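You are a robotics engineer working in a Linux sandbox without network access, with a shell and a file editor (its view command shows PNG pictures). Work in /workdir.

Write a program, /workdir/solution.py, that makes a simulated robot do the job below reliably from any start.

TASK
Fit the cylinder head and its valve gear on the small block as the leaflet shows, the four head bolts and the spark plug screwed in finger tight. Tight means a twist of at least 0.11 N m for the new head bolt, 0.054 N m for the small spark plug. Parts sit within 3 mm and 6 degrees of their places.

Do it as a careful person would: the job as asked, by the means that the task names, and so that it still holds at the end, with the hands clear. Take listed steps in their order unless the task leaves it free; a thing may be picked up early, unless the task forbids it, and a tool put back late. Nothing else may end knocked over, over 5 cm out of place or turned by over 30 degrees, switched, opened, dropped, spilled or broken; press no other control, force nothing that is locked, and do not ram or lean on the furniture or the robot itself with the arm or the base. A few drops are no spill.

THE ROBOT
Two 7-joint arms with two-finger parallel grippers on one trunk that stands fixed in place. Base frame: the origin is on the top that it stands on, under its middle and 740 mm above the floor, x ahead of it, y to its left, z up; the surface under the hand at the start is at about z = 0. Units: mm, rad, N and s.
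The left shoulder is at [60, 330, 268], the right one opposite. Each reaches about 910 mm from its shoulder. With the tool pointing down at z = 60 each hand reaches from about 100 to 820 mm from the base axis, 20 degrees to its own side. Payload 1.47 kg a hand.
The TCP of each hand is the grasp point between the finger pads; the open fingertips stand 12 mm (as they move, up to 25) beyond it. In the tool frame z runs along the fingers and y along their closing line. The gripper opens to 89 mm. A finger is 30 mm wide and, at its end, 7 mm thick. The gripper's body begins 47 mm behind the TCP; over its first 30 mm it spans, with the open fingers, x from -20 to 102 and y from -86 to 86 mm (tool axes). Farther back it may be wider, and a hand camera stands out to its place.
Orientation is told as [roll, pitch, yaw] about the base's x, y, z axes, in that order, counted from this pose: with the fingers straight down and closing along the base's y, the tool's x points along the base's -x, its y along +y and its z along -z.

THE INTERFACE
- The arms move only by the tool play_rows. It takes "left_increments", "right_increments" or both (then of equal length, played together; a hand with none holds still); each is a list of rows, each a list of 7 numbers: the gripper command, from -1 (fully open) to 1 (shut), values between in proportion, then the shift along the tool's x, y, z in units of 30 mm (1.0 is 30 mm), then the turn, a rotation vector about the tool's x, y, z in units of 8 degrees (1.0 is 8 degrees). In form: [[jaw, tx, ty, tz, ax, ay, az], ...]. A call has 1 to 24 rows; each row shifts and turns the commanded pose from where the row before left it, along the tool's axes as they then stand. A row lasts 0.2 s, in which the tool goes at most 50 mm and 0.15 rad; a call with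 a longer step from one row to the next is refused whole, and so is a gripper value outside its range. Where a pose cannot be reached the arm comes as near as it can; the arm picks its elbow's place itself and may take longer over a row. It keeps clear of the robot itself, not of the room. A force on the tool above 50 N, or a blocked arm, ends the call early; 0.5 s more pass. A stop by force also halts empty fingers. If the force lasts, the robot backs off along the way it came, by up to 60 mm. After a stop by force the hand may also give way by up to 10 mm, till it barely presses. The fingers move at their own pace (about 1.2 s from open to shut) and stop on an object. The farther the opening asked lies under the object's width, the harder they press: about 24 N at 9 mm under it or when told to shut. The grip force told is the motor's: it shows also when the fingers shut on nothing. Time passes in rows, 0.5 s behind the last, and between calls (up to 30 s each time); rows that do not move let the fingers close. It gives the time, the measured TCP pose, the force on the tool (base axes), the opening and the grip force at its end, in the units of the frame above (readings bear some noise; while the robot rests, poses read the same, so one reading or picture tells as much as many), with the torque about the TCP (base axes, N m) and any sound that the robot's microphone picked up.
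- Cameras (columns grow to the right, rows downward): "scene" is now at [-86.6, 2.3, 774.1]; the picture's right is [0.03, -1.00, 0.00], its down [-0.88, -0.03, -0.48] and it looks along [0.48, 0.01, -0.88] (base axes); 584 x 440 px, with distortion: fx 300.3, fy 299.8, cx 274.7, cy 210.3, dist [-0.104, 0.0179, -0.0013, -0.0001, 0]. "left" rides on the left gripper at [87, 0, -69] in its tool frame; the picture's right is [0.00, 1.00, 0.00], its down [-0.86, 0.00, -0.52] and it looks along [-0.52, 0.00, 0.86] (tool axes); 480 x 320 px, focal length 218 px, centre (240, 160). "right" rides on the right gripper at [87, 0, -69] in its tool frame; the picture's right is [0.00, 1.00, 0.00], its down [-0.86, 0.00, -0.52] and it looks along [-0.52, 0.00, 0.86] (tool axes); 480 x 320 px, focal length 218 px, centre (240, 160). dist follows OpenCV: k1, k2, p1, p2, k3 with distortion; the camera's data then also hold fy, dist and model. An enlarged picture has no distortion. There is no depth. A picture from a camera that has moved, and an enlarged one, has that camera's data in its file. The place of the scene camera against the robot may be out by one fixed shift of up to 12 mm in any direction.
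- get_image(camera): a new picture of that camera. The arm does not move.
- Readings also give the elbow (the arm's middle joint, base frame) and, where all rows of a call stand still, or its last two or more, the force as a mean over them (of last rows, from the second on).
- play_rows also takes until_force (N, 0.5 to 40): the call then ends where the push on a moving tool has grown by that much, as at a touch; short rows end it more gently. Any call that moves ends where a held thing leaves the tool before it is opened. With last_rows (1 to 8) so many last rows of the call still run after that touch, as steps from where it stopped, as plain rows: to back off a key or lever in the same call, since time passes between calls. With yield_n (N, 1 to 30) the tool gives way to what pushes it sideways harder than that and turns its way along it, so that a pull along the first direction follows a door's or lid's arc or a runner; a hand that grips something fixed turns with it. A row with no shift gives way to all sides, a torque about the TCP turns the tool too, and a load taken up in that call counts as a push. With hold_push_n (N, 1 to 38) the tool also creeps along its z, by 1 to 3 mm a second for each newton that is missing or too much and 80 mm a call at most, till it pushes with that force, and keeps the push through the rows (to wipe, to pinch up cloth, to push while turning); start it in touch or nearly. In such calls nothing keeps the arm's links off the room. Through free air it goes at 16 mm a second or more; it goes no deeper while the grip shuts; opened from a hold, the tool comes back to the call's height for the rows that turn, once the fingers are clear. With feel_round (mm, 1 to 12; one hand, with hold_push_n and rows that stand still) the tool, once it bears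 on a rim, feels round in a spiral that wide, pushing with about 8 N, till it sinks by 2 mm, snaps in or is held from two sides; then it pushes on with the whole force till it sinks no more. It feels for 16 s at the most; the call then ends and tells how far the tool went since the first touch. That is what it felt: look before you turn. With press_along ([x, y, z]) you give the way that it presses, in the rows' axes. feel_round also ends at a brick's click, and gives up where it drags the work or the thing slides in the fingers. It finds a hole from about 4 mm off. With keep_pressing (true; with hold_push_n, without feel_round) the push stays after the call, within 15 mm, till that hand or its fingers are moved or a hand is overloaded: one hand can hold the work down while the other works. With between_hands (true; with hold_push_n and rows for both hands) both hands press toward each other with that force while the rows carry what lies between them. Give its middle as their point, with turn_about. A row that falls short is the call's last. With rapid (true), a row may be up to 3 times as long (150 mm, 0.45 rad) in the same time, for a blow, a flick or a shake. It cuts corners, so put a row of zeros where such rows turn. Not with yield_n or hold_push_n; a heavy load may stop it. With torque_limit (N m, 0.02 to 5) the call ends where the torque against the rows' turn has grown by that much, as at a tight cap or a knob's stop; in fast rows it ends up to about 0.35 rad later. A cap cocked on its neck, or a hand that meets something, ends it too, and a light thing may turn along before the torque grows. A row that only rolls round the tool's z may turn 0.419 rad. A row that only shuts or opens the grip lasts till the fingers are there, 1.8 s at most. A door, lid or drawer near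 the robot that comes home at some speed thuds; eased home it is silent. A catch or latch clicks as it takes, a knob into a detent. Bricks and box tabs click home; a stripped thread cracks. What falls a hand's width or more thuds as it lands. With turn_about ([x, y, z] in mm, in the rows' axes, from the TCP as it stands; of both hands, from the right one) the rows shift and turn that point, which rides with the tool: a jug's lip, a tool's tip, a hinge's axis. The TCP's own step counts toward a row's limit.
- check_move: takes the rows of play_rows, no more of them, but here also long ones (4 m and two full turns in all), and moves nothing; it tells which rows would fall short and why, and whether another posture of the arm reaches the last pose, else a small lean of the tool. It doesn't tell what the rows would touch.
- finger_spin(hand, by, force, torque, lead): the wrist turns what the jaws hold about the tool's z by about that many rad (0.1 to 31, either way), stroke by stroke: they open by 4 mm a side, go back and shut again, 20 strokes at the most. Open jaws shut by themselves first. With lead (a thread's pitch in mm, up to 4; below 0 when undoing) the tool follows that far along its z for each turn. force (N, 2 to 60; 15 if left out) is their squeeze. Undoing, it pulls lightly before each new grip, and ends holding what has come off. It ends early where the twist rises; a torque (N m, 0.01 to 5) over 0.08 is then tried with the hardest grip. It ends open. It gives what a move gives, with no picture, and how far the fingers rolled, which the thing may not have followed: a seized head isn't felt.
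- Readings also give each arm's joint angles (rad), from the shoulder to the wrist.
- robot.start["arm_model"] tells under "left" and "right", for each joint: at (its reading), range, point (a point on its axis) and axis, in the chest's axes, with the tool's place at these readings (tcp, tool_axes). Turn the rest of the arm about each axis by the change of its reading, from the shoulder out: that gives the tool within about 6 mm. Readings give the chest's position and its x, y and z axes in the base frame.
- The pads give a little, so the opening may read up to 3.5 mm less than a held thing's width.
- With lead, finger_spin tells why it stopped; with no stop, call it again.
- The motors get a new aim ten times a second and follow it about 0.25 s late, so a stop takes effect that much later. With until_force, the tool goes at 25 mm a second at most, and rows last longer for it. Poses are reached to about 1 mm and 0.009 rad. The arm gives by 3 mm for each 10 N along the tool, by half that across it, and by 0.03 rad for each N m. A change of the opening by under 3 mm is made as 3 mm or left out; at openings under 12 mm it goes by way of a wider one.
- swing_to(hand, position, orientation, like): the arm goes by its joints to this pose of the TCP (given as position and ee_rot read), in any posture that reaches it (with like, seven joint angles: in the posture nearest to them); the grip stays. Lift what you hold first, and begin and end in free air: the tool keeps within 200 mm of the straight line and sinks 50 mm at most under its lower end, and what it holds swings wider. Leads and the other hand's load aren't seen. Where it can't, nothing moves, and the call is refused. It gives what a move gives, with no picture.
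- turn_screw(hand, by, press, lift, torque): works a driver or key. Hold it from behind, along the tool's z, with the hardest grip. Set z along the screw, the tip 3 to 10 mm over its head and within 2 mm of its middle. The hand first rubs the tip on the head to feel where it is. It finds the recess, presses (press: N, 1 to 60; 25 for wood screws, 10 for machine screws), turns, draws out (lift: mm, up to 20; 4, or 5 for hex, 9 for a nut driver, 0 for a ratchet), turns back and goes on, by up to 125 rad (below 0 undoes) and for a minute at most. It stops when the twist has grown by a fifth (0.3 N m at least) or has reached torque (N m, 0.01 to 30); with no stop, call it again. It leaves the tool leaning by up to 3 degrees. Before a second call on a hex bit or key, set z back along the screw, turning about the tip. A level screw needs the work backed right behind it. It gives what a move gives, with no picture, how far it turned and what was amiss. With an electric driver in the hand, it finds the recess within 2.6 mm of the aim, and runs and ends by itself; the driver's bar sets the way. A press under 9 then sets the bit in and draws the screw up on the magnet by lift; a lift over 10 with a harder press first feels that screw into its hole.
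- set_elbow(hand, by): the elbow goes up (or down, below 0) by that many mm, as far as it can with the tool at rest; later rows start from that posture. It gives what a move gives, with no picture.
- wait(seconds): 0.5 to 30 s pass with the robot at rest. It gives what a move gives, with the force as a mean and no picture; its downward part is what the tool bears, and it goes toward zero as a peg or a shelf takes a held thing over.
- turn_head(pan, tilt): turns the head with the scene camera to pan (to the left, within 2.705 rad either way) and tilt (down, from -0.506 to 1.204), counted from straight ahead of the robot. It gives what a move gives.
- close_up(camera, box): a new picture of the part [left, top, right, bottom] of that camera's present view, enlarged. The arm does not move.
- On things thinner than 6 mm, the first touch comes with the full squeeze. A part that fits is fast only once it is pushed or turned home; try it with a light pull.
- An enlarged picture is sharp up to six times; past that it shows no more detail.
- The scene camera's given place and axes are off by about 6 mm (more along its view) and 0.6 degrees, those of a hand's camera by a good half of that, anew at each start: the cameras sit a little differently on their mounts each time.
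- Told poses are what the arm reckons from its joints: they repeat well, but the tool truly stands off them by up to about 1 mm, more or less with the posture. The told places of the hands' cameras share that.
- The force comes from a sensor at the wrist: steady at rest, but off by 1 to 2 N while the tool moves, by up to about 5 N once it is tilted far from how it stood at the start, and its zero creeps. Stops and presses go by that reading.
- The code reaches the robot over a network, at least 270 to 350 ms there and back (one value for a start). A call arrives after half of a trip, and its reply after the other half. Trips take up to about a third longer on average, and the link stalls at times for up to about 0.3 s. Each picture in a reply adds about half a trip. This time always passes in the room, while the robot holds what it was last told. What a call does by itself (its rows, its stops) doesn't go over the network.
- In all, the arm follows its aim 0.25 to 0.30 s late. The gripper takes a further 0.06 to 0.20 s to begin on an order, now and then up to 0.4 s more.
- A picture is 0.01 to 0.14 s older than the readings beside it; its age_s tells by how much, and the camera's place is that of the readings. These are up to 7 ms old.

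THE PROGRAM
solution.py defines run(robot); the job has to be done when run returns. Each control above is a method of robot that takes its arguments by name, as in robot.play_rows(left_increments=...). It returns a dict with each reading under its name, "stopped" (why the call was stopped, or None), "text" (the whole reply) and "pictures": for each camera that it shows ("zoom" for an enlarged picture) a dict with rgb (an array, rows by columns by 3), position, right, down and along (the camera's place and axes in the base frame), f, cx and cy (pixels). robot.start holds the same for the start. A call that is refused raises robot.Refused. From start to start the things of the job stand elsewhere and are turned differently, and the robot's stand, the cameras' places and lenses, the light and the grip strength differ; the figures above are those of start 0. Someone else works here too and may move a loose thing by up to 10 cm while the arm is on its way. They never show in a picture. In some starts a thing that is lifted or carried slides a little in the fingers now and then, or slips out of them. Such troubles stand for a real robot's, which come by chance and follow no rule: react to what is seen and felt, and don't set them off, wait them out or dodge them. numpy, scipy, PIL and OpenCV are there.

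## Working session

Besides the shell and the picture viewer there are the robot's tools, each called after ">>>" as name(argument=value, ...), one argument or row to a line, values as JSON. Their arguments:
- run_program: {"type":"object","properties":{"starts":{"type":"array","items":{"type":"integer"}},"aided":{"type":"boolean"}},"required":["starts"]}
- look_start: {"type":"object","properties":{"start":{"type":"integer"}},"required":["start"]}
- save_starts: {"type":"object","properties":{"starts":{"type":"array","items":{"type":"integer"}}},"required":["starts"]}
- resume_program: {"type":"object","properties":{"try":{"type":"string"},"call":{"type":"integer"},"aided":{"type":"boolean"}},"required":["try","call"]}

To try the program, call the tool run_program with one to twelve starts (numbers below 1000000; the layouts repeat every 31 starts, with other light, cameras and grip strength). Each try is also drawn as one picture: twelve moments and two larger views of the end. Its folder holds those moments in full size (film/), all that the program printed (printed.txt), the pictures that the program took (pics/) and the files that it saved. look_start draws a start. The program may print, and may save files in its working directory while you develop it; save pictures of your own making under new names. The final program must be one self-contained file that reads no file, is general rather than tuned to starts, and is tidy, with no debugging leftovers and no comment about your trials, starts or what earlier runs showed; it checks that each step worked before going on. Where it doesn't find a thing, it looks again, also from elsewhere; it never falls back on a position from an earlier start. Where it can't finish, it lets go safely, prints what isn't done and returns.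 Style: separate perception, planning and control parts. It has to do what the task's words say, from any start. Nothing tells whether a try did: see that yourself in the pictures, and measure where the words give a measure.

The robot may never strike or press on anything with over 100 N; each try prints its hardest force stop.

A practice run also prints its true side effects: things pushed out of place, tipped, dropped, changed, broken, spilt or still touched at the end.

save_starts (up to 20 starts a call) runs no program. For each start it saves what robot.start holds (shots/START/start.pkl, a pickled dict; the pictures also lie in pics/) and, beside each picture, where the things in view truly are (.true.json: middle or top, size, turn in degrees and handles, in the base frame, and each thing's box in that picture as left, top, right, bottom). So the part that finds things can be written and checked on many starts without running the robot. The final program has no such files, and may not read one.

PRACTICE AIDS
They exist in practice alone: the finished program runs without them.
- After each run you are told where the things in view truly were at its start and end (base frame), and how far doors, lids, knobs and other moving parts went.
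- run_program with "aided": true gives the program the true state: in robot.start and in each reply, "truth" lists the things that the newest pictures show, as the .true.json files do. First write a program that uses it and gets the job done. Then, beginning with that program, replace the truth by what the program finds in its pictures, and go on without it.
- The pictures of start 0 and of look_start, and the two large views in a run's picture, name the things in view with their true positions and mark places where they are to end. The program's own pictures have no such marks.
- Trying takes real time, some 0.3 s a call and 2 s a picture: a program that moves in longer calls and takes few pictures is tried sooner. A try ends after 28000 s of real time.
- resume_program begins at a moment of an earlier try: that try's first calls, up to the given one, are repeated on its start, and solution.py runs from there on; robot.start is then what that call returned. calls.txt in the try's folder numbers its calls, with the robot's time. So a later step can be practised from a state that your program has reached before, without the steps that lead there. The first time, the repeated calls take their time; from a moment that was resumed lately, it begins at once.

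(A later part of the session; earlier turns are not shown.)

```bash
cd /workdir; cat src/c4_scene.py
```

```text
# ----------------------------------------------------------------------------------------------
# Perception: what stands where
# ----------------------------------------------------------------------------------------------

LEVELS = np.array([6, 10, 18, 30, 44, 70, 100, 130, 165, 200, 240, 280])
CONVINCING = {CAMSHAFT: 0.25, PLUG: 0.42, DOWEL: 0.45}


def convincing(part):
    """The least agreement at which a part is taken to be there. On its side, its flanks mirror the bench."""
    return CONVINCING.get(part.kind, 0.5) * (0.85 if part.on_side else 1)


class Scene:
    """The parts as last seen, and the height of whatever else stands on the bench."""

    def __init__(self):
        self.block, self.loose, self.fitted = None, [], []
        self.lost = []          # parts that slipped away, or were not where they seemed to be
        self.clutter = np.zeros(BENCH.shape, bool)
        self.relief = np.full((*BENCH.shape, len(LEVELS)), 500, np.float32)     # the mm to what reaches each level

    @property
    def parts(self):
        return [self.block, *self.fitted, *self.loose] if self.block else []

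    def besides(self, *parts):
        return [other for other in self.parts if other not in parts]

    def loose_ones(self, kind):
        return [part for part in self.loose if part.kind is kind]

    def fitted_ones(self, kind):
        return [part for part in self.besides(*self.loose) if part.kind is kind]

    def fitted_at(self, kind, place):
        return next((part for part in self.fitted_ones(kind) if apart(part.pose.p, place) < 10), None)

    def bare_washers(self):
        """The fitted washers that no bolt holds yet."""
        return [washer for washer in self.fitted_ones(WASHER) if not self.fitted_at(BOLT, washer.pose.p)]

    def loosen(self, part):
        self.fitted.remove(part)
        self.loose.append(part)

    def lose(self, part):
        if part in self.loose:
            self.loose.remove(part)
        self.lost.append(part)

    def lost_ones(self, kind):
        return [part for part in self.lost if part.kind is kind]

    def missing(self, kind):
        return kind.count - len(self.loose_ones(kind)) - len(self.fitted_ones(kind))

    def supposing(self, part, instead):
        """The scene as it would be with one loose part in the place of another."""
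        scene = copy(self)
        scene.loose = [part if other is instead else other for other in self.loose]
        return scene

    def see_block_at(self, pose):
        """Each arm has its own reckoning of the block; what is fitted on it goes along."""
        was = self.block.pose
        for part in (self.block, *self.fitted):
            part.pose = part.pose.turned(Z, pose.yaw - was.yaw, was.p).shifted(pose.p - was.p)

    def find_block(self, views):
        self.clutter = find_clutter(views)
        cameras = {id(view.camera): view.camera for view in views}.values()
        results = [result for camera in cameras for result in search(
            BLOCK, [view for view in views if view.camera is camera], [], self.clutter)]
        score, block = max(results, key=by_score, default=(0, None))
        if score > 0.6:
            self.block = Part(BLOCK, Pose.level(block.pose.p * [1, 1, 0], block.pose.yaw))

    def take_stock(self, views):
        """Brings the scene up to date with views of the whole bench."""
        self.clutter &= find_clutter(views)
        for part in list(self.loose):
            near = best_views(views, part)
            if near and locate(part, near, self.besides(part))[0] < 0.8 * convincing(part):
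                self.lose(part)
        for kind in LOOSE_KINDS:
            self.find_missing(kind, views)
        self.map_heights(views)

    def find_missing(self, kind, views):
        """Looks on the bench for the parts of a kind that are not known."""
        if self.missing(kind) > 0:
            self.take_in(kind, search(kind, views, self.parts, self.clutter, fallen=bool(self.lost_ones(kind))))

    def take_in(self, kind, results):
        """Adds the convincing results of a search, but none where a part was twice sought in vain."""
        found = [part for score, part in results if score > convincing(part) and not self._is_lettering(part)
                 and sum(apart(part.middle, gone.middle) < 4 for gone in self.lost_ones(kind)) < 2]
        self.loose += found[:self.missing(kind)]
        self._line_up_washers()

    def _is_lettering(self, part):
        """The white letters on the block's plate look much like a small steel part."""
        return part.kind.material == 'steel' and LETTERING.distance(self.block.pose.inverse()(part.middle)) < 0

    def _line_up_washers(self):
        """Washers on their rail get their x axis along it."""
        washers = [part for part in self.loose + self.lost if part.kind is WASHER and part.on_stand]
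        places = np.array([part.pose.p for part in washers])
        if washers and np.ptp(places, axis=0).max() > 20:
            along = np.linalg.svd(places - places.mean(0))[2][0]
            for part in washers:
                part.pose = Pose.level(part.pose.p, bearing(along))

    def map_heights(self, views):
        """Racks get the height that goes with their parts; wider things reach up as far as no view sees through."""
        stuff = ndimage.binary_opening(material_map(views, 'not bare', 3, self.parts) > 0.7, np.ones((5, 5)))
        stuff = ndimage.binary_closing(stuff, np.ones((7, 7)))
        heights = 30.0 * stuff
        places = BENCH.place(np.moveaxis(np.indices(BENCH.shape)[::-1], 0, -1))
        nearest = np.full(BENCH.shape, 30.0)
        for part in (part for part in self.loose if part.on_stand and part.kind is not CAMSHAFT):
            beyond = np.linalg.norm(places - part.middle[:2], axis=-1) - part.kind.radius / 3
            heights[stuff & (beyond < nearest)] = part.kind.stand
            BENCH.fill(heights, part.corners, part.kind.stand)
            nearest = np.minimum(nearest, beyond)
        foreign = stuff & (material_map(views, 'ground', 3) < 0.3)
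        tall = self.clutter | foreign & (signed_distance(signed_distance(foreign) < -16) < 24)
        for below, level in zip(LEVELS[3:], LEVELS[4:]):
            heights[tall] = level
            tall &= material_map(views, 'ground', level) < 0.2
        self.relief = np.dstack([signed_distance(heights > below) for below in (0, *LEVELS[:-1])])

    def clearances(self, points, besides=()):
        """For the bench with what stands on it, and for each part nearby, the mm from each point; below 0 inside."""
        aside, above = BENCH.read(self.relief, points), points[:, 2:] - LEVELS
        outside = np.hypot(np.maximum(aside, 0), np.maximum(above, 0))
        yield np.minimum(points[:, 2] + 1.0, np.where(outside > 0, outside, np.maximum(aside, above)).min(1))
        for part in self.besides(*besides):
            near = ((points - part.middle) ** 2).sum(1) < (part.kind.radius + 30) ** 2
            if near.any():
                room = np.full(len(points), 30.0)
                room[near] = part.distance(points[near])
                yield room

    def clearance(self, points):
        """The mm from the nearest of the points to the nearest thing."""
        return min(room.min() for room in self.clearances(points))

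    def open_ground(self, places, besides=()):
        """For each place on the bench the mm to the nearest thing that stands on it."""
        rooms = [part.distance(places) for part in self.besides(*besides)]
        return np.min([BENCH.read(self.relief, places)[:, 0], *rooms], 0)
```

```bash
cd /workdir; cat src/d1_plan.py src/d2_routes.py
```

```text
# ----------------------------------------------------------------------------------------------
# Planning: the leaflet's steps, and how a part is taken and where it is put
# ----------------------------------------------------------------------------------------------

@dataclass
class Thread:
    length: float           # how far the part is screwed in from where it is set down
    torque: float           # N m to screw it in with
    tips: float             # the height on the part of the fingertips that turn it
    pitch: float = 1.25


@dataclass(eq=False)
class Step:
    """One picture of the leaflet."""
    kind: Kind
    base: Kind              # the part that the seats are counted from
    places: list            # of its seats
    z: float
    entry: float            # how far above its seat the part is clear of all that guides it
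    rim: float              # how far above its seat the surface lies that fingertips can land on
    push: float             # N to seat it with
    slack: float = 7.0      # how far the hand may stop short, as it does when the part has sunk in the fingers
    drop: float = 4.5       # how far above its seat it may be let go
    play: float = 3.0       # how far beside its seat it may be left
    thread: Thread = None
    snug: bool = False      # whether it has less room than the camera can tell, so that its way is felt for

    def seat(self, scene, place):
        return scene.fitted_ones(self.base)[0].pose @ Pose((*place, self.z))


STEPS = [
    Step(DOWEL, BLOCK, DOWEL_HOLES, DECK - 12, entry=12, rim=12, push=8),
    Step(GASKET, BLOCK, [(0, 0)], DECK, entry=12, rim=0, push=4, slack=3),
    Step(HEAD, BLOCK, [(0, 0)], DECK + 2, entry=10, rim=0, push=10, slack=3),
    Step(SPRING, HEAD, BORES, 12, entry=19, rim=20.3, push=3),
    Step(TAPPET, HEAD, BORES, 19.9, entry=15, rim=11.6, push=4, slack=4.5, play=2.2, snug=True),
    Step(CAMSHAFT, HEAD, [(-3, 0)], 45, entry=16, rim=0, push=5, slack=4),
    Step(CAP, HEAD, [(-38, 0), (38, 0)], 46, entry=10, rim=0, push=4, slack=3, play=1.8),
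    Step(WASHER, HEAD, BOLT_HOLES, 60, entry=2, rim=0, push=3, slack=4, play=2.6),
    Step(BOLT, HEAD, BOLT_HOLES, -2, entry=65, rim=65, push=4, drop=32, thread=Thread(8, 0.2, 79.8)),
    Step(PLUG, HEAD, [PLUG_HOLE], 12.2, entry=8, rim=8, push=4, slack=5.5, thread=Thread(4.2, 0.1, 56.5)),
]


@dataclass
class Hold:
    """A place at which a kind of part can be taken."""
    point: tuple            # the middle of what lies between the pads
    bite: float             # how far the fingertips go past it; below 0, how far they stop short of it
    width: int
    shift: float            # how far it may lie from the middle of the pads
    yaws: tuple = tuple(range(0, 360, 15))
    cost: float = 0.0
    lean_cost: float = 0.0  # per degree, where a leaning hand has too little of the part between its pads
    seats: bool = True      # whether the part can go to its seat in this hold, or only to the bench
    endwise: bool = False   # whether the fingers close along its z, and not across it at one of the yaws

    @property
    def closings(self):
        return np.array([Z, -Z] if self.endwise else [heading(yaw + 90) for yaw in self.yaws])


HOLDS = {
    DOWEL: [Hold((0, 0, 18.5), 4.5, 10, 11)],
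    GASKET: [Hold((0, y, 1), 4, 23, 0, (0, 180)) for y in (-32.6, 32.6)],
    HEAD: [Hold((0, 0, 26.5), 4.5, 30, 10, (0, 180))] + [Hold((x, 0, 40), 7, 18, 4, (90, 270), seats=False) for x in (-38, 38)],
    SPRING: [Hold((0, 0, 19), 2.2, 17, 10), Hold((0, 0, 17), 8, 17, 10)],
    TAPPET: [Hold((0, 0, 12.5), 4, 22, 10), Hold((0, 0, 11), 8, 22, 10)],
    CAMSHAFT: [Hold((-52, 0, 0), -12, 6, 0, (90, 270)), Hold((-52, 0, 0), -14.5, 6, 0, (90, 270), cost=12),
               Hold((41, 0, 0), 7, 19, 3, (0, 180), seats=False)],
    CAP: [Hold((0, 0, 8.5), 5, 56, 9, (0, 180)), Hold((0, 0, 8.5), 5, 18, 9, (90, 270))],
    WASHER: [Hold((0, 0, 1.2), 2.2, 18, 10, (0, 180), lean_cost=8), Hold((0, 0, 1.2), 4.4, 18, 10, (0, 180), cost=4),
             Hold((0, 0, 1.2), 2.2, 18, 10, (*range(45, 136, 15), *range(225, 316, 15)), cost=10, lean_cost=8)],
    BOLT: [Hold((0, 0, 81), 4, 14, 8, tuple(range(30, 360, 60)))],
    PLUG: [Hold((0, 0, 57), 7, 11, 8)],
}
OFF_STAND_HOLDS = {
    GASKET: [replace(hold, bite=1.8) for hold in HOLDS[GASKET]],
    WASHER: [Hold((0, 0, 1.2), 2.2, 18, 10, lean_cost=8)],
}
FALLEN_HOLDS = {
    DOWEL: [Hold((0, 0, 18.5), 4.2, 10, 11, (90, 270)), Hold((0, 0, 12), 4.2, 24, 12, seats=False, endwise=True)],
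    SPRING: [Hold((0, 0, 18), 7.5, 17, 10, (90, 270)), Hold((0, 0, 11), 7, 21, 10, seats=False, endwise=True)],
    TAPPET: [Hold((0, 0, 9), 7, 22, 10, (90, 270), seats=False), Hold((0, 0, 8), 7, 16, 8, seats=False, endwise=True)],
    CAP: [Hold((0, 0, 7), 6, 56, 9, (0, 180), seats=False)],
    WASHER: [Hold((0, 0, 1.5), 6, 18, 8, (90, 270), seats=False)],
    BOLT: [Hold((0, 0, 57), 6, 8, 11, (90, 270))],
    PLUG: [Hold((0, 0, 57), 6.5, 11, 8, (90, 270))],
}
LEANS = (0, -12, 12, -24, 24, -35, 35, -45, 45)
STEEPEST_LEAN = 48


@dataclass(eq=False)
class Transfer:
    """A way to move a part: to its seat, with a turn that its shape leaves free, or else to a spot on the bench."""
    side: str
    part: Part
    hold: Hold
    lean: float
    grasp: Pose = None      # the tool in the part's frame
    opening: int = 0        # while the fingers come down
    turn: Pose = None
    spot: Pose = None

    @property
    def pick(self):
        return self.part.pose @ self.grasp

    @property
    def can_seat(self):
        from_above = self.part.kind is CAMSHAFT or -self.grasp.R[2, 2] > np.cos(np.radians(STEEPEST_LEAN))
        return self.hold.seats and from_above

    def place(self, step, seat, grasp=None):
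        """The tool's pose when the part is down, or when the fingertips land before it is."""
        tool = (self.spot or seat @ self.turn) @ (grasp or self.grasp)
        if self.spot and self.part.kind in SQUAT_KINDS and tool.tilt > 24:
            tool = tool.turned(unit(np.cross(Z, tool.R[:, 2])), 22, self.spot(self.part.kind.middle))
        tips = tool([[x, 0, fingertip(self.hold.width)] for x in (-HALF_FINGER, HALF_FINGER)])
        return tool.shifted(max(0, (0 if self.spot else seat.p[2] + step.rim) - tips[:, 2].min()) * Z)

    def drop(self, step, seat, grasp=None):
        """How far the part falls when it is let go."""
        return (self.place(step, seat, grasp) @ (grasp or self.grasp).inverse()).p[2] - (self.spot or seat).p[2]


def holds_of(part):
    special = {} if part.on_stand else OFF_STAND_HOLDS if part.upright else FALLEN_HOLDS
    return special.get(part.kind, HOLDS[part.kind])


def picks(part, hold, lean):
    """The poses of a tool that leans so much about its closing line at a hold, each with its cost."""
    point, depth = part.pose(hold.point), fingertip(hold.width)
    unrolled = part.pose.R @ rotation(X, -roll_of(part.pose) * (part.kind is CAMSHAFT))
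    closings = hold.closings @ unrolled.T
    for closing in closings[abs(closings[:, 2]) < 0.6]:
        down = unit(closing[2] * closing - Z)
        axes = rotation(closing, lean) @ np.transpose([np.cross(closing, down), closing, down])
        if hold.bite < 0:
            yield 0, Pose(point + (hold.bite - depth) * axes[:, 2], axes)
            continue
        for shift in {share * hold.shift for share in (-1, -0.5, 0, 0.5, 1)}:
            lost = HALF_FINGER * abs(axes[2, 0]) + shift * axes[2, 0]
            if lost < 1.1 * hold.bite:
                tips = point + (lost - hold.bite) * Z - shift * axes[:, 0]
                yield (shift / 4) ** 2 + 15 * (lost / hold.bite) ** 2, Pose(tips - depth * axes[:, 2], axes)


def seat_turns(kind):
    """The turns that a part may be seated with, each with its cost. A rolled camshaft has to be taken again."""
    if kind is CAMSHAFT:
        return [(100 * (roll != 0) + 2.5 * abs(roll), Pose(R=rotation(X, roll))) for roll in range(-180, 180, 5)]
    return [(0, Pose.level((0, 0, 0), yaw)) for yaw in np.arange(0, 360, kind.period or 15)]


def bench_poses(part):
    """The poses about the origin that a part can be set down in: upright or on the way there, and as it lies."""
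    poses = [] if part.kind.stand and part.kind is not WASHER else [Pose()] if part.upright or part.on_side else list(part.kind.fallen)
    if (part.kind.stand or not part.upright) and not (part.on_stand or part.on_block):
        poses.append(part.pose.shifted(-np.array([*part.middle[:2], part.corners[:, 2].min()])))
    return [pose.turned(Z, yaw, np.zeros(3)) for pose in poses for yaw in range(0, 360, 60)]


def strain(side, tool):
    """How awkward a pose is for an arm; infinite where it is out of reach or the robot is in its own way."""
    wrist = tool(-200 * Z) - 200 * Z
    radius, twist = apart(wrist, SHOULDER[side]), abs(wrist_twist(side, tool))
    heights = (30, 130, 250, 370, 430)
    spare = min(radius - np.interp(wrist[2], heights, (172, 150, 130, 110, 110)),
                np.interp(wrist[2], heights, (722, 715, 680, 620, 570)) - radius)
    by_other, by_mast = apart(wrist, SHOULDER[OTHER_SIDE[side]]), off_segment(MAST, SHOULDER[side], wrist)
    by_foot = np.hypot(*(tool(HAND_CORNERS) - SHOULDER['left' if tool.p[1] > 0 else 'right']).T[:2]).min()
    if spare < 0 or twist > 170 or tool.tilt > STEEPEST_LEAN or by_other < 175 or by_mast < 105 or by_foot < 66:
        return np.inf
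    excesses = ((50 - spare) / 7, twist / 90, (twist - 135) / 4, (270 - by_other) / 8, (135 - by_mast) / 3, (90 - by_foot) / 1.5)
    return sum(max(0, excess) ** 2 for excess in excesses)


def effort(side, tool, shunned):
    """The strain of a pose, and more where it is like one of the (side, pose) pairs that did not work."""
    return strain(side, tool) + sum(
        15 + 150 * max(0, 1 - np.linalg.norm(other.turn_to(tool)) / 40)
        for other_side, other in shunned if other_side == side and np.linalg.norm(other.p - tool.p) < 45)


def crowding(scene, tool, width, besides):
    """The cost of how near the hand comes to each other thing, the fingers and the rest of it taken apart."""
    points, cost = hand_points(width), 0.0
    tips = points[:, 2] > -22
    for room in scene.clearances(tool(points), besides):
        if room.min() < -4:
            return np.inf
        for gaps, needed, wanted in ((room[tips], 1, 6), (room[~tips], 3, 18)):
            cost += 30 * max(0, 1 - gaps.min() / wanted) ** 2 + 40 * max(0, needed - gaps.min())
            cost += np.maximum(wanted - gaps, 0).mean()
    return cost


def cheapest(*stages):
    """The least total cost of a chain of choices, and its last choice.

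    Each stage gives the (cost, choice) pairs that can follow a choice of the stage before.
    """
    queue, serial = [(0.0, 0, 0, None)], 0
    while queue:
        cost, _, depth, choice = heappop(queue)
        if depth == len(stages):
            return cost, choice
        for extra, option in stages[depth](choice):
            if np.isfinite(extra):
                serial += 1
                heappush(queue, (cost + extra, serial, depth + 1, option))
    return np.inf, None


class Planner:
    """Finds the easiest way to bring one of some parts to a seat, or to where it is easier to take."""

    STOPOVER_COSTS = (80, 350, 350, 350, 350, np.inf)     # by how many there have been

    def __init__(self, scene, step, seat, parts, sides, shunned, stopovers):
        self.scene, self.step, self.seat, self.parts = scene, step, seat, parts
        self.sides = sides          # the cost of using each arm
        self.shunned = shunned      # arms and poses that did not work
        self.stopover_cost = self.STOPOVER_COSTS[stopovers]
        self.turns, self.places, self.onward_costs, self.end_costs = seat_turns(step.kind), {}, {}, {}

    def best(self):
        return cheapest(self._holds, self._picks, self._openings, self._aims, self._ends, self._room_at_end)

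    def _open_places(self, side):
        """A few places on the bench, each with a cost for being tight, awkward for an arm or far from the seat."""
        places = np.array([(x, y, 0) for x in range(160, 621, 20) for y in range(-620, 621, 20)], float)
        room = self.scene.open_ground(places) - self.step.kind.radius
        reach, onward = (np.hypot(*(places - point).T[:2]) for point in (SHOULDER[side], self.seat.p))
        costs = np.maximum(0, 80 - room) / 2 + np.maximum(0, abs(reach - 400) - 130) / 3 + onward / 12
        chosen, avoided = [], [tool.p for _, tool in self.shunned]
        for index in np.argsort(costs):
            if len(chosen) < 4 and room[index] > 10 and all(apart(places[index], place) > 90 for place in avoided):
                chosen.append((costs[index], places[index]))
                avoided.append(places[index])
        return chosen

    def _onward_cost(self, part, spot):
        there = Part(part.kind, spot)
        key = (part, *there.middle.round(), *(spot.R.round(2).ravel() if there.period else ()))
        if key not in self.onward_costs:
            scene = self.scene.supposing(there, part)
            planner = Planner(scene, self.step, self.seat, [there], self.sides, self.shunned, -1)
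            taking = min(cheapest(planner._holds, planner._picks, planner._openings)[0], 250 * (1 - spot.R[2, 2]))
            self.onward_costs[key] = min(planner.best()[0], 600 + taking)
        return self.onward_costs[key]

    def _holds(self, _):
        for side, part, lean in product(self.sides, self.parts, LEANS):
            for hold in holds_of(part):
                if hold.seats or np.isfinite(self.stopover_cost):
                    cost = self.sides[side] + hold.cost + hold.lean_cost * abs(lean) + 14 * (lean != 0) + (lean / 8) ** 2
                    yield cost, Transfer(side, part, hold, lean)

    def _picks(self, way):
        for cost, tool in picks(way.part, way.hold, way.lean):
            way = replace(way, grasp=way.part.pose.inverse() @ tool)
            if way.can_seat or np.isfinite(self.stopover_cost):
                cost += effort(way.side, tool, self.shunned)
                for spare in (12, 7):
                    yield cost + 12 - spare, replace(way, opening=way.hold.width + spare)

    def _openings(self, way):
        through_bore = [way.part] if way.part.kind is GASKET else []
        yield crowding(self.scene, way.pick, way.opening, through_bore), way

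    def _aims(self, way):
        """To the seat or to the bench. A round part that is cocked in its hole is best stood on the bench first."""
        cocked = way.part.on_block and way.part.kind in (DOWEL, TAPPET)
        if way.can_seat:
            yield 250 * cocked, (way, self._on_seat)
        yield self.stopover_cost, (way, self._on_bench)

    def _on_seat(self, way):
        return [(cost, replace(way, turn=turn)) for cost, turn in self.turns]

    def _on_bench(self, way):
        if way.side not in self.places:
            self.places[way.side] = self._open_places(way.side)
        for (cost, place), pose in product(self.places[way.side], bench_poses(way.part)):
            spot = pose.shifted(place)
            yield cost + self._onward_cost(way.part, spot), replace(way, spot=spot)

    def _ends(self, aim):
        way, ends_of = aim
        for cost, end in ends_of(way):
            tool, drop = end.place(self.step, self.seat), end.drop(self.step, self.seat)
            if drop <= (self.step.drop if end.turn else 10 if way.part.kind in SQUAT_KINDS else 2.5):
                yield cost + effort(way.side, tool, self.shunned) + (tool.tilt / 8) ** 2, end

    def _room_at_end(self, way):
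        tool = way.place(self.step, self.seat).shifted(2 * Z)
        key = (*tool.p.round(1), *tool.R[:, :2].ravel().round(2), way.hold.width)
        if key not in self.end_costs:
            self.end_costs[key] = crowding(self.scene, tool, way.hold.width + 6, self.parts)
        yield self.end_costs[key], way


@dataclass
class Drag:
    """A way to draw a part out of a tight place, under the shut fingertips."""
    side: str
    part: Part
    pick: Pose              # the tool as it touches the part
    by: np.ndarray          # how far the tool goes
    share: float            # how much of that the part goes; less than all where it rolls
    opening: int = 0


def plan_drag(scene, part, sides, shunned):
    """The easiest drag to more room. A round part slides along its axis, or rolls a short way across it."""
    column = part.middle + np.outer(np.arange(0, 30, 0.5), Z)
    top, axis = column[part.distance(column) < 0.3][-1], part.pose.R @ (X if part.kind is CAMSHAFT else Z)
    is_round = part.kind is CAMSHAFT or part.on_side and part.kind is not CAP

    def room(by):
        return scene.open_ground(part.corners + by, [part]).min()

    def strokes(_):
        now = room(0)
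        for angle in bearing(axis) + np.arange(0, 360, 90 if is_round else 20):
            rolls = is_round and abs(heading(angle) @ axis) < 0.5
            share = part.middle[2] / top[2] if rolls else 1.0
            for length in range(11, 36, 6) if rolls else range(10, 171, 10):
                then = room(length * heading(angle))
                if then < min(now, 2) - 4:
                    break
                if then > now + 7:
                    yield length / 4 + 4 * max(0, 40 - then), (length * heading(angle), share)

    def touches(stroke):
        move, share = stroke
        by = move / share
        for side, yaw, lean, shift in product(sides, range(0, 360, 30), LEANS[:7], (-11, -5, 0, 5, 11)):
            tips = Pose.tool(top, bearing(move) + yaw) @ Pose(R=rotation(Y, lean)) @ Pose(-shift * X)
            tool = tips @ Pose(-fingertip(0) * Z)
            stays_under = (abs(tips.inverse()(top + move - by)[:2]) < (13, 5)).all()
            if stays_under and tips(HALF_FINGER * np.array([X, -X]))[:, 2].min() > part.middle[2]:
                cost = sides[side] + (lean / 4) ** 2 + (shift / 3) ** 2 + strain(side, tool.shifted(by))
                yield cost + effort(side, tool, shunned), Drag(side, part, tool, by, share)

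    def passages(drag):
        tools = (drag.pick.shifted(share * drag.by) for share in (0, 0.3, 0.6, 1))
        yield sum(crowding(scene, tool, 0, [part]) for tool in tools) / 2, drag

    return cheapest(strokes, touches, passages)[1]


def plan_move(scene, step, seat, parts, sides, shunned, stopovers):
    """The best transfer or, where the fingers have no room round a part on the bench, a drag."""
    _, way = Planner(scene, step, seat, parts, sides, shunned, stopovers).best()
    if way and crowding(scene, way.pick, way.opening, [way.part]) < 200:
        return way
    drags = (plan_drag(scene, part, sides, shunned) for part in parts if not (part.on_stand or part.on_block))
    return next(filter(None, drags), way)


def screw_grasp(scene, step, part, sides):
    """The arm and the tool's pose with which a screw that stands in its hole is best turned."""
    hold = HOLDS[part.kind][0]
    tools = [Pose.tool(part.pose.p + (step.thread.tips + fingertip(hold.width)) * Z, part.pose.yaw + yaw) for yaw in hold.yaws]
    return cheapest(lambda _: ((sides[side] + strain(side, tool), (side, tool)) for side in sides for tool in tools),
                    lambda choice: [(crowding(scene, choice[1], hold.width + 8, [part]), choice)])[1]


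# ----------------------------------------------------------------------------------------------
# Planning: routes and viewpoints
# ----------------------------------------------------------------------------------------------

def bulk(width, held):
    """Points all over the hand and what it holds, also where that may sink to, in the tool's frame."""
    points = hand_points(round(width))
    if held is None:
        return points
    load = np.vstack([held.pose(solid.surface(12)) for solid in held.kind.solids])
    return np.vstack([points, load, load + 10 * Z])


def depth_in_rack(part):
    return max(0.0, part.kind.stand - part.corners[:, 2].min()) if part.on_stand else 0.0


def free_height(scene, tool, points, margin):
    """The lowest height, from the tool's own up, at which these points of it have room."""
    for rise in range(0, 320, 10):
        if scene.clearance(tool(points) + rise * Z) > margin:
            break
    return tool.p[2] + rise


def sweep(side, start, twist, goal):
    """Poses from start to goal in even steps round the shoulder and clear of it, which never wind the wrist up."""
    def polar(tool, turn):
        azimuth = bearing(tool.p - SHOULDER[side])
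        lean = rotation(Z, -azimuth) @ Pose.tool(tool.p, tool.yaw).turn_to(tool)
        return np.array([azimuth, turn, apart(tool.p, SHOULDER[side]), tool.p[2], *lean])

    first, last = polar(start, twist), polar(goal, wrist_twist(side, goal))
    change = last - first
    length = np.linalg.norm([np.radians(change[0]) * max(first[2], last[2]), change[2], change[3]])
    count = int(np.ceil(max(1, length / 38, (abs(change[0] + change[1]) + np.linalg.norm(change[4:])) / 8)))
    poses = []
    for azimuth, turn, radius, z, *lean in first + np.linspace(0, 1, count + 1)[:, None] * change:
        upright = Pose.tool(SHOULDER[side] + max(radius, 165) * heading(azimuth) + z * Z, azimuth + turn + 180)
        poses.append(upright.turned(rotation(Z, azimuth) @ lean, 1))
    return poses


def with_pauses(start, path):
    """The path with a pause at each sharp corner, which the arm would else cut."""
    legs = unit(np.diff([tool.p for tool in [start] + path], axis=0))
    sharp = (legs[:-1] * legs[1:]).sum(1) < 0.6
    return [tool for tool, pause in zip(path, [*sharp, False]) for _ in range(3 if pause else 1)]


def route(scene, side, start, twist, goal, points):
    """Poses that lead from start to goal over all that stands between, and no higher than needed."""
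    poses = sweep(side, start, twist, goal)
    floor = min(105, 40 + apart(start.p, goal.p) / 2)
    needed = [free_height(scene, tool.shifted(max(0, floor - tool(points)[:, 2].min()) * Z), points, 14) for tool in poses]
    needed = ndimage.maximum_filter1d(np.where(needed > np.array([tool.p[2] for tool in poses]) + 1, needed, 0), 3)
    heights = np.maximum(needed, [tool.p[2] for tool in poses])
    heights = np.minimum(np.maximum.accumulate(heights), np.maximum.accumulate(heights[::-1])[::-1])
    path = [Pose((*tool.p[:2], z), tool.R) for tool, z in zip(poses, heights)] + [goal]
    return with_pauses(start, [tool for before, tool in zip([start] + path, path)
                               if np.linalg.norm(tool.p - before.p) + np.linalg.norm(before.turn_to(tool)) > 0.3])


def transfer_routes(scene, way, start, twist, place, entry):
    """The poses that lead from start to a transfer's pick, and those that lead from start by there to its place."""
    above = way.pick.shifted((30 + depth_in_rack(way.part)) * Z)
    there = route(scene, way.side, start, twist, above, bulk(way.opening, None))
    laden = bulk(way.hold.width, Part(way.part.kind, way.grasp.inverse()))
    onward = route(scene, way.side, above, wrist_twist(way.side, above), place.shifted((entry + 4) * Z), laden)
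    return there + [way.pick], there + onward + [place]


def viewpoint(target, yaw, height, lean):
    """The upright tool whose camera looks at a target from this height, so many degrees off the vertical."""
    axes = Pose.tool((0, 0, 0), yaw)
    return axes.shifted(target + height * Z + axes(X) * height * np.tan(np.radians(lean)) - axes(HAND_CAMERA.p))


def viewpoints(scene, side, target, yaw, width, height=170, lean=12):
    """Poses in reach and in the clear that show a target, those most like the wish first."""
    options = []
    for turn, rise, slant in product((0, -30, 30, -70, 70, -110, 110, -150, 150, 180), (0, 35, 70, 120), (0, 10, 20)):
        tool = viewpoint(target, yaw + turn, height + rise, lean + slant * np.sign(28 - lean))
        options.append((abs(turn) / 2 + rise / 8 + slant + strain(side, tool) / 2, tool))
    for cost, tool in sorted(options, key=lambda option: option[0]):
        if np.isfinite(cost) and scene.clearance(tool(hand_points(round(width)))) > 14:
            if not any(part.hides(target[None] + 2 * Z, tool(HAND_CAMERA.p))[0] for part in scene.parts if part.distance(target) > 3):
                yield tool


def park_pose(side):
    azimuth = 65 * SIDE_SIGN[side]
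    return Pose.tool(SHOULDER[side] + 330 * heading(azimuth) + 400 * Z, azimuth + 180)


def survey_poses(side, again):
    """A sweep high over the arm's half of the bench; when it has to look again, from other places."""
    xs, ys, yaw = ((170, 310, 450, 560), (600, 330, 60), 180) if again else ((220, 400, 580), (480, 150), 180)
    places = [(x, y * SIDE_SIGN[side], 370) for index, y in enumerate(ys) for x in xs[::(-1) ** index]]
    return [tool for tool in (Pose.tool(place, yaw) for place in places) if np.isfinite(strain(side, tool))]


def calibration_viewpoints(scene, side):
    """The choices for views of the deck from two heights at each of three turns of the wrist."""
    deck = scene.block.pose(DECK * Z)
    wishes = ((-90, 170, 17), (-90, 270, 30), (0, 170, 30), (0, 270, 12), (90, 270, 30), (90, 170, 17))
    return [viewpoints(scene, side, deck, plain_yaw(side, deck) + twist, FULL_OPENING, height, lean) for twist, height, lean in wishes]
```

```bash
cd /workdir; cat src/e_control.py
```

```text
# ----------------------------------------------------------------------------------------------
# Control
# ----------------------------------------------------------------------------------------------

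class Setback(Exception):
    """A try at something went wrong; another one may succeed. `tool` is a pose that did not work."""

    def __init__(self, what, tool=None):
        super().__init__(what)
        self.tool = tool


class Defeat(Exception):
    """The job cannot be finished."""


class Arm:
    """Moves one arm to poses in the base frame and takes pictures with its camera."""

    ROW_MM, ROW_DEGREES, ROWS_PER_CALL = 30.0, 8.0, 24

    def __init__(self, robot, side, readings):
        self.robot, self.side, self.readings = robot, side, readings
        self.aim = self.pose
        self.jaw = self._jaw_for(self.width)
        self.camera = Camera()

    # Readings

    def _reading(self, name):
        return self.readings[f'{self.side}_{name}']

    @property
    def pose(self):
        axes = Rotation.from_euler('xyz', self._reading('ee_rot')).as_matrix() @ TOOL_DOWN
        return Pose(self._reading('position'), axes)

    @property
    def width(self):
        return self._reading('grip_width')

    @property
    def twist(self):
        """The wrist's turn from the middle of its range."""
        last_joint = np.degrees(self._reading('joint angles')[6]) * SIDE_SIGN[self.side]
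        twist = wrist_twist(self.side, self.pose)
        return twist + 360 * round((last_joint - twist) / 360)

    # Rows

    @staticmethod
    def _jaw_for(width):
        return float(np.clip(1 - 2 * width / FULL_OPENING, -1, 1))

    def _rows(self, goals, step, turn):
        """Rows through the goals, rounded as the robot rounds them, each with the pose it ends at."""
        rows, at = [], self.aim
        for goal in goals:
            start, spin = at, at.turn_to(goal)
            count = int(np.ceil(max(np.linalg.norm(goal.p - start.p) / step, np.linalg.norm(spin) / turn, 1)))
            for share in np.arange(1, count + 1) / count:
                wanted = Pose(start.p + share * (goal.p - start.p), rotation(spin, share) @ start.R)
                shift = (at.R.T @ (wanted.p - at.p)).round(1)
                angles = (at.R.T @ at.turn_to(wanted)).round(1)
                at = at @ Pose(shift, rotation(angles, 1))
                row = [self.jaw, *(shift / self.ROW_MM), *(angles / self.ROW_DEGREES)]
                rows.append(([float(value) for value in row], at))
        return rows

    def _call(self, control, **arguments):
        try:
            reply = getattr(self.robot, control)(**arguments)
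        except self.robot.Refused as refusal:
            raise Setback(f'{control} was refused: {refusal}') from refusal
        self.readings.update(reply)
        return reply

    def _play(self, rows, **options):
        return self._call('play_rows', **{f'{self.side}_increments': rows}, **options)

    def _still(self, count, **options):
        return self._play([[self.jaw] + [0.0] * 6] * count, **options)

    def _anchor(self):
        """Keeps the reckoned aim within the arm's known play of the measured pose."""
        pose = self.pose
        spin = np.clip(pose.turn_to(self.aim), -0.25, 0.25)
        self.aim = Pose(pose.p + np.clip(self.aim.p - pose.p, -0.5, 0.5), rotation(spin, 1) @ pose.R)

    # Moves

    def can_reach(self, goals):
        goals = goals or [self.aim]
        for thin in range(1, len(goals) + 1):
            rows = [row for row, _ in self._rows(goals[::-thin][::-1], 600, 120)]
            if len(rows) <= self.ROWS_PER_CALL:
                break
        return 'fall short' not in self._call('check_move', **{f'{self.side}_increments': rows})['text']

    def move(self, *goals, step=45.0, turn=8.3, **guard):
        """Goes through the goals. Tells whether it got to the last one."""
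        rows = self._rows(goals, step, turn)
        for first in range(0, len(rows), self.ROWS_PER_CALL):
            batch = rows[first:first + self.ROWS_PER_CALL]
            reply = self._play([row for row, _ in batch], **guard)
            if reply['stopped'] or 'out of reach' in reply['text']:
                self.aim = self.pose
                return False
            self.aim = batch[-1][1]
        self._anchor()
        return True

    def settle(self, goal):
        """Goes to a goal nearby in free air and corrects what is left of the error."""
        for _ in range(3):
            if np.abs(goal.p - self.pose.p).max() < 0.55 and np.abs(self.pose.turn_to(goal)).max() < 0.3:
                break
            self.move(goal)

    def rise(self, by, **options):
        """Goes straight up or, where the robot is in its own way, back along the fingers."""
        return self.move(self.aim.shifted(by * Z), **options) or self.move(self.aim @ Pose(-by * Z), **options)

    def pushing(self, force):
        """The options that keep up a push straight down with this force, and more where a lean blurs its feel."""
        along = {'press_along': (-self.aim.R[2]).round(3).tolist()} if self.aim.tilt > 2 else {}
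        return {'hold_push_n': force + self.aim.tilt // 12, **along}

    def press(self, force, seconds, **options):
        """Creeps down until the tool pushes with this force."""
        self._still(int(np.clip(seconds / 0.2, 2, self.ROWS_PER_CALL)), **self.pushing(force), **options)
        self.aim = self.pose

    def grip(self, width):
        self.jaw = self._jaw_for(width)
        self._still(1)

    def spin(self, radians, thread):
        """Screws what stands between the fingers in or, below 0, out. Tells why it stopped, if it did."""
        reply = self._call('finger_spin', hand=self.side, by=radians, torque=thread.torque,
                           lead=float(np.sign(radians) * thread.pitch))
        self.aim, self.jaw = self.pose, self._jaw_for(self.width)
        return reply['stopped']

    def swing(self, goal):
        """Goes by the joints to an upright goal, into the plain posture with the elbow up."""
        azimuth = float(np.radians(bearing(goal.p - SHOULDER[self.side])))
        self._call('swing_to', hand=self.side, position=goal.p.tolist(), orientation=[0.0, 0.0, float(np.radians(goal.yaw))],
                   like=[-SIDE_SIGN[self.side] * azimuth, -0.4, 0.0, 1.9, 0.0, 1.6, 0.0])
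        self.aim = self.pose

    # Pictures

    def pictures(self, left, top, width, tiles=1):
        """Enlarged views that tile a box of the camera's picture."""
        wide = 3 * int(np.ceil(width / tiles / 3))
        high = wide * 2 // 3
        left, top = int(np.clip(left, 0, 480 - tiles * wide)), int(np.clip(top, 0, 320 - tiles * high))
        views = []
        for row, column in np.ndindex(tiles, tiles):
            x, y = left + column * wide, top + row * high
            reply = self._call('close_up', camera=self.side, box=[x, y, x + wide, y + high])
            views.append(View(reply['pictures']['zoom'], self.camera, Part(fingers(round(self.width)), self.pose)))
        return views

    def overview(self):
        """All that the camera sees beside the fingers."""
        return self.pictures(102, 6, 276, tiles=2)

    def pictures_of(self, points, margin, tiles=1):
        """Enlarged views that take in these points, and so many mm round them."""
        seen = (self.pose @ HAND_CAMERA @ self.camera.mount).inverse()(points)
        depths = np.maximum(seen[:, 2:], 20)
        pixels = (240, 160) + HAND_FOCAL * seen[:, :2] / depths
        room = HAND_FOCAL * margin / depths
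        low, high = np.clip([(pixels - room).min(0), (pixels + room).max(0)], 0, (480, 320))
        width = np.clip(max((high - low) * (1, 1.5)), 80 * tiles, 474)
        return self.pictures(*((low + high) / 2 - (width / 2, width / 3)), width, tiles)


class Hands:
    """Takes one arm at a time about the bench while the other is parked, and handles parts with it."""

    HOVER = 30.0

    def __init__(self, robot, scene):
        readings = dict(robot.start)
        self.arms = {side: Arm(robot, side, readings) for side in SIDE_SIGN}
        self.scene = scene
        self.blocks = {}        # the block's pose as each arm reckons it, once its camera is calibrated
        self.arm = None         # the arm that is out
        self.held = None        # the part in its hand, in the tool's frame
        self.held_width = 0.0

    @property
    def grasp(self):
        """The tool in the held part's frame."""
        return self.held.pose.inverse()

    # Getting about

    def path(self, goal):
        arm = self.arm
        return route(self.scene, arm.side, arm.aim, arm.twist, goal, bulk(arm.width, self.held))

    def visit(self, tools):
        """Goes to the first of these poses that the arm can get to. Tells whether there was one."""
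        paths = (self.path(tool) for tool in islice(tools, 10))
        return any(self.arm.can_reach(path) and self.arm.move(*path) for path in paths)

    def travel(self, goal):
        for _ in range(2):
            arrived = self.arm.move(*self.path(goal))
            self.check_hold()
            if arrived:
                return
            self.arm.rise(50)
        raise Setback(f'the {self.arm.side} arm did not get through', goal)

    def fold(self, arm):
        """Parks an arm by its joints, from high over the bench."""
        arm.move(Pose((min(arm.aim.p[0], 380), arm.aim.p[1], 400), arm.aim.R))
        arm.swing(park_pose(arm.side))

    def park(self):
        if self.arm:
            goal = park_pose(self.arm.side)
            if self.arm.move(*self.path(goal)):
                with suppress(Setback):
                    self.arm.swing(goal)
            else:
                self.arm.rise(150)
                self.fold(self.arm)
        self.arm = None

    def use(self, side):
        if self.arm is not self.arms[side]:
            self.park()
            self.arm = self.arms[side]
        if side in self.blocks:
            self.scene.see_block_at(self.blocks[side])

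    def sides(self):
        """The cost of going on with each arm that is fit for work."""
        return {side: 8 * (self.arms[side] is not self.arm) for side in self.blocks}

    def in_turn(self):
        return sorted(self.arms, key=lambda side: self.arms[side] is not self.arm)

    # Handling

    def hover(self, tool, opening):
        self.arm.grip(opening)
        self.travel(tool.shifted(self.HOVER * Z))

    def reach_down(self, tool):
        """Lowers the open fingers from where they hover, the last bit slowly."""
        arm = self.arm
        arm.settle(tool.shifted(self.HOVER * Z))
        if arm.move(*(tool.shifted(height * Z) for height in (4, 2.7, 1.6, 0.7, 0)), step=5, until_force=6):
            arm.settle(tool)
        elif arm.pose.p[2] > tool.p[2] + 2:
            arm.rise(self.HOVER, step=12)
            raise Setback('the fingers met something', tool)

    def take(self, way):
        """Closes on a part from where the hand hovers, and lifts it."""
        arm, part = self.arm, way.part
        self.reach_down(way.pick)
        arm.grip(0)
        width = arm.width
        if abs(width - way.hold.width) > 3.5:
            self.let_go(way.opening)
            self.scene.lose(part)
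            raise Setback(f'the fingers missed the {part.kind.name}', way.pick)
        planned, point = way.grasp.inverse(), way.hold.point
        actual = arm.pose.inverse() @ part.pose
        self.held, self.held_width = Part(part.kind, planned.shifted((actual(point) - planned(point)) * [1, 0, 1])), width
        self.scene.loose.remove(part)
        lifted = arm.rise(self.HOVER + depth_in_rack(part), step=12)
        self.check_hold()
        if not lifted:
            raise Setback(f'the {part.kind.name} did not come up', way.pick)

    def drag(self, way):
        """Sets the shut fingertips on a part from where the hand hovers, and draws it along."""
        arm = self.arm
        arm.settle(way.pick.shifted(self.HOVER * Z))
        arm.move(way.pick.shifted(12 * Z), step=5, until_force=6)
        touching = 0.7 < self.lower(way.pick.shifted(-5 * Z), push=4) < 15
        start = arm.aim
        if touching:
            arm.move(start.shifted(way.by), step=3, **arm.pushing(4))
        way.part.pose = way.part.pose.shifted(way.share * (arm.pose.p - start.p) * [1, 1, 0])
        arm.rise(self.HOVER, step=12)
        if not touching:
            raise Setback(f'the fingers did not find the top of the {way.part.kind.name}', way.pick)

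    def check_hold(self):
        if self.held and self.arm.width < self.held_width - 3:
            part, self.held = self.held.moved(self.arm.pose), None
            self.scene.lose(part)
            raise Setback(f'the {part.kind.name} slipped out of the fingers')

    def lower(self, goal, push):
        """Presses down until the tool is at the goal or sinks no more. Gives the mm that it stays above it."""
        arm = self.arm
        for _ in range(5):
            before = arm.pose.p[2] - goal.p[2]
            arm.press(push, 1.2 + max(0, before) / 14)
            self.check_hold()
            left = arm.pose.p[2] - goal.p[2]
            if left < 0.7 or before - left < 0.4:
                break
        return left

    def approach(self, goal, entry):
        """Brings the held part to just above where its guides begin, the last bit straight down."""
        above = goal.shifted((entry + 4) * Z)
        self.travel(above.shifted(14 * Z))
        if self.arm.move(above, step=4, until_force=8):
            self.arm.settle(above)

    def insert(self, goal, entry, push, slack):
        """Presses the held part down through its guides, feeling round if it lands beside. Tells whether it went in."""
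        self.approach(goal, entry)
        left = self.lower(goal, push)
        if left > slack and entry > slack:
            self.arm.press(push + 4, 2, feel_round=3)
            left = self.lower(goal, push)
        return left <= slack

    def ease_in(self, goal, entry, push, slack):
        """Dabs the held part down in a widening spiral, and presses only where it gets past the first edge."""
        arm, highest = self.arm, entry - 1.4
        self.approach(goal, entry)
        for count in range(36):
            aim = goal.shifted(0.65 * np.sqrt(count) * heading(137.5 * count))
            arm.settle(Pose((*aim.p[:2], arm.pose.p[2]), aim.R))
            arm.move(aim.shifted((entry - 8) * Z), step=0.7, until_force=2.5)
            self.check_hold()
            left = arm.pose.p[2] - goal.p[2]
            if left < highest - 1.2 and self.lower(aim, push) <= slack:
                return True
            highest = max(highest, left)
            arm.rise(goal.p[2] + highest + 3 - arm.pose.p[2], step=5)
        return False

    def let_go(self, opening):
        self.arm.grip(opening)
        self.held = None
        self.arm.rise(self.HOVER, step=12)

    def release(self):
        self.let_go(self.held_width + 7)

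    def screw_in(self, thread):
        """Turns the screw between the fingers till it stops. Tells whether it is tight and how far the hand sank."""
        start = self.arm.pose.p[2]
        for _ in range(4):
            stopped = self.arm.spin(31, thread)
            if stopped:
                break
        return 'torque asked for' in (stopped or ''), start - self.arm.pose.p[2]
```

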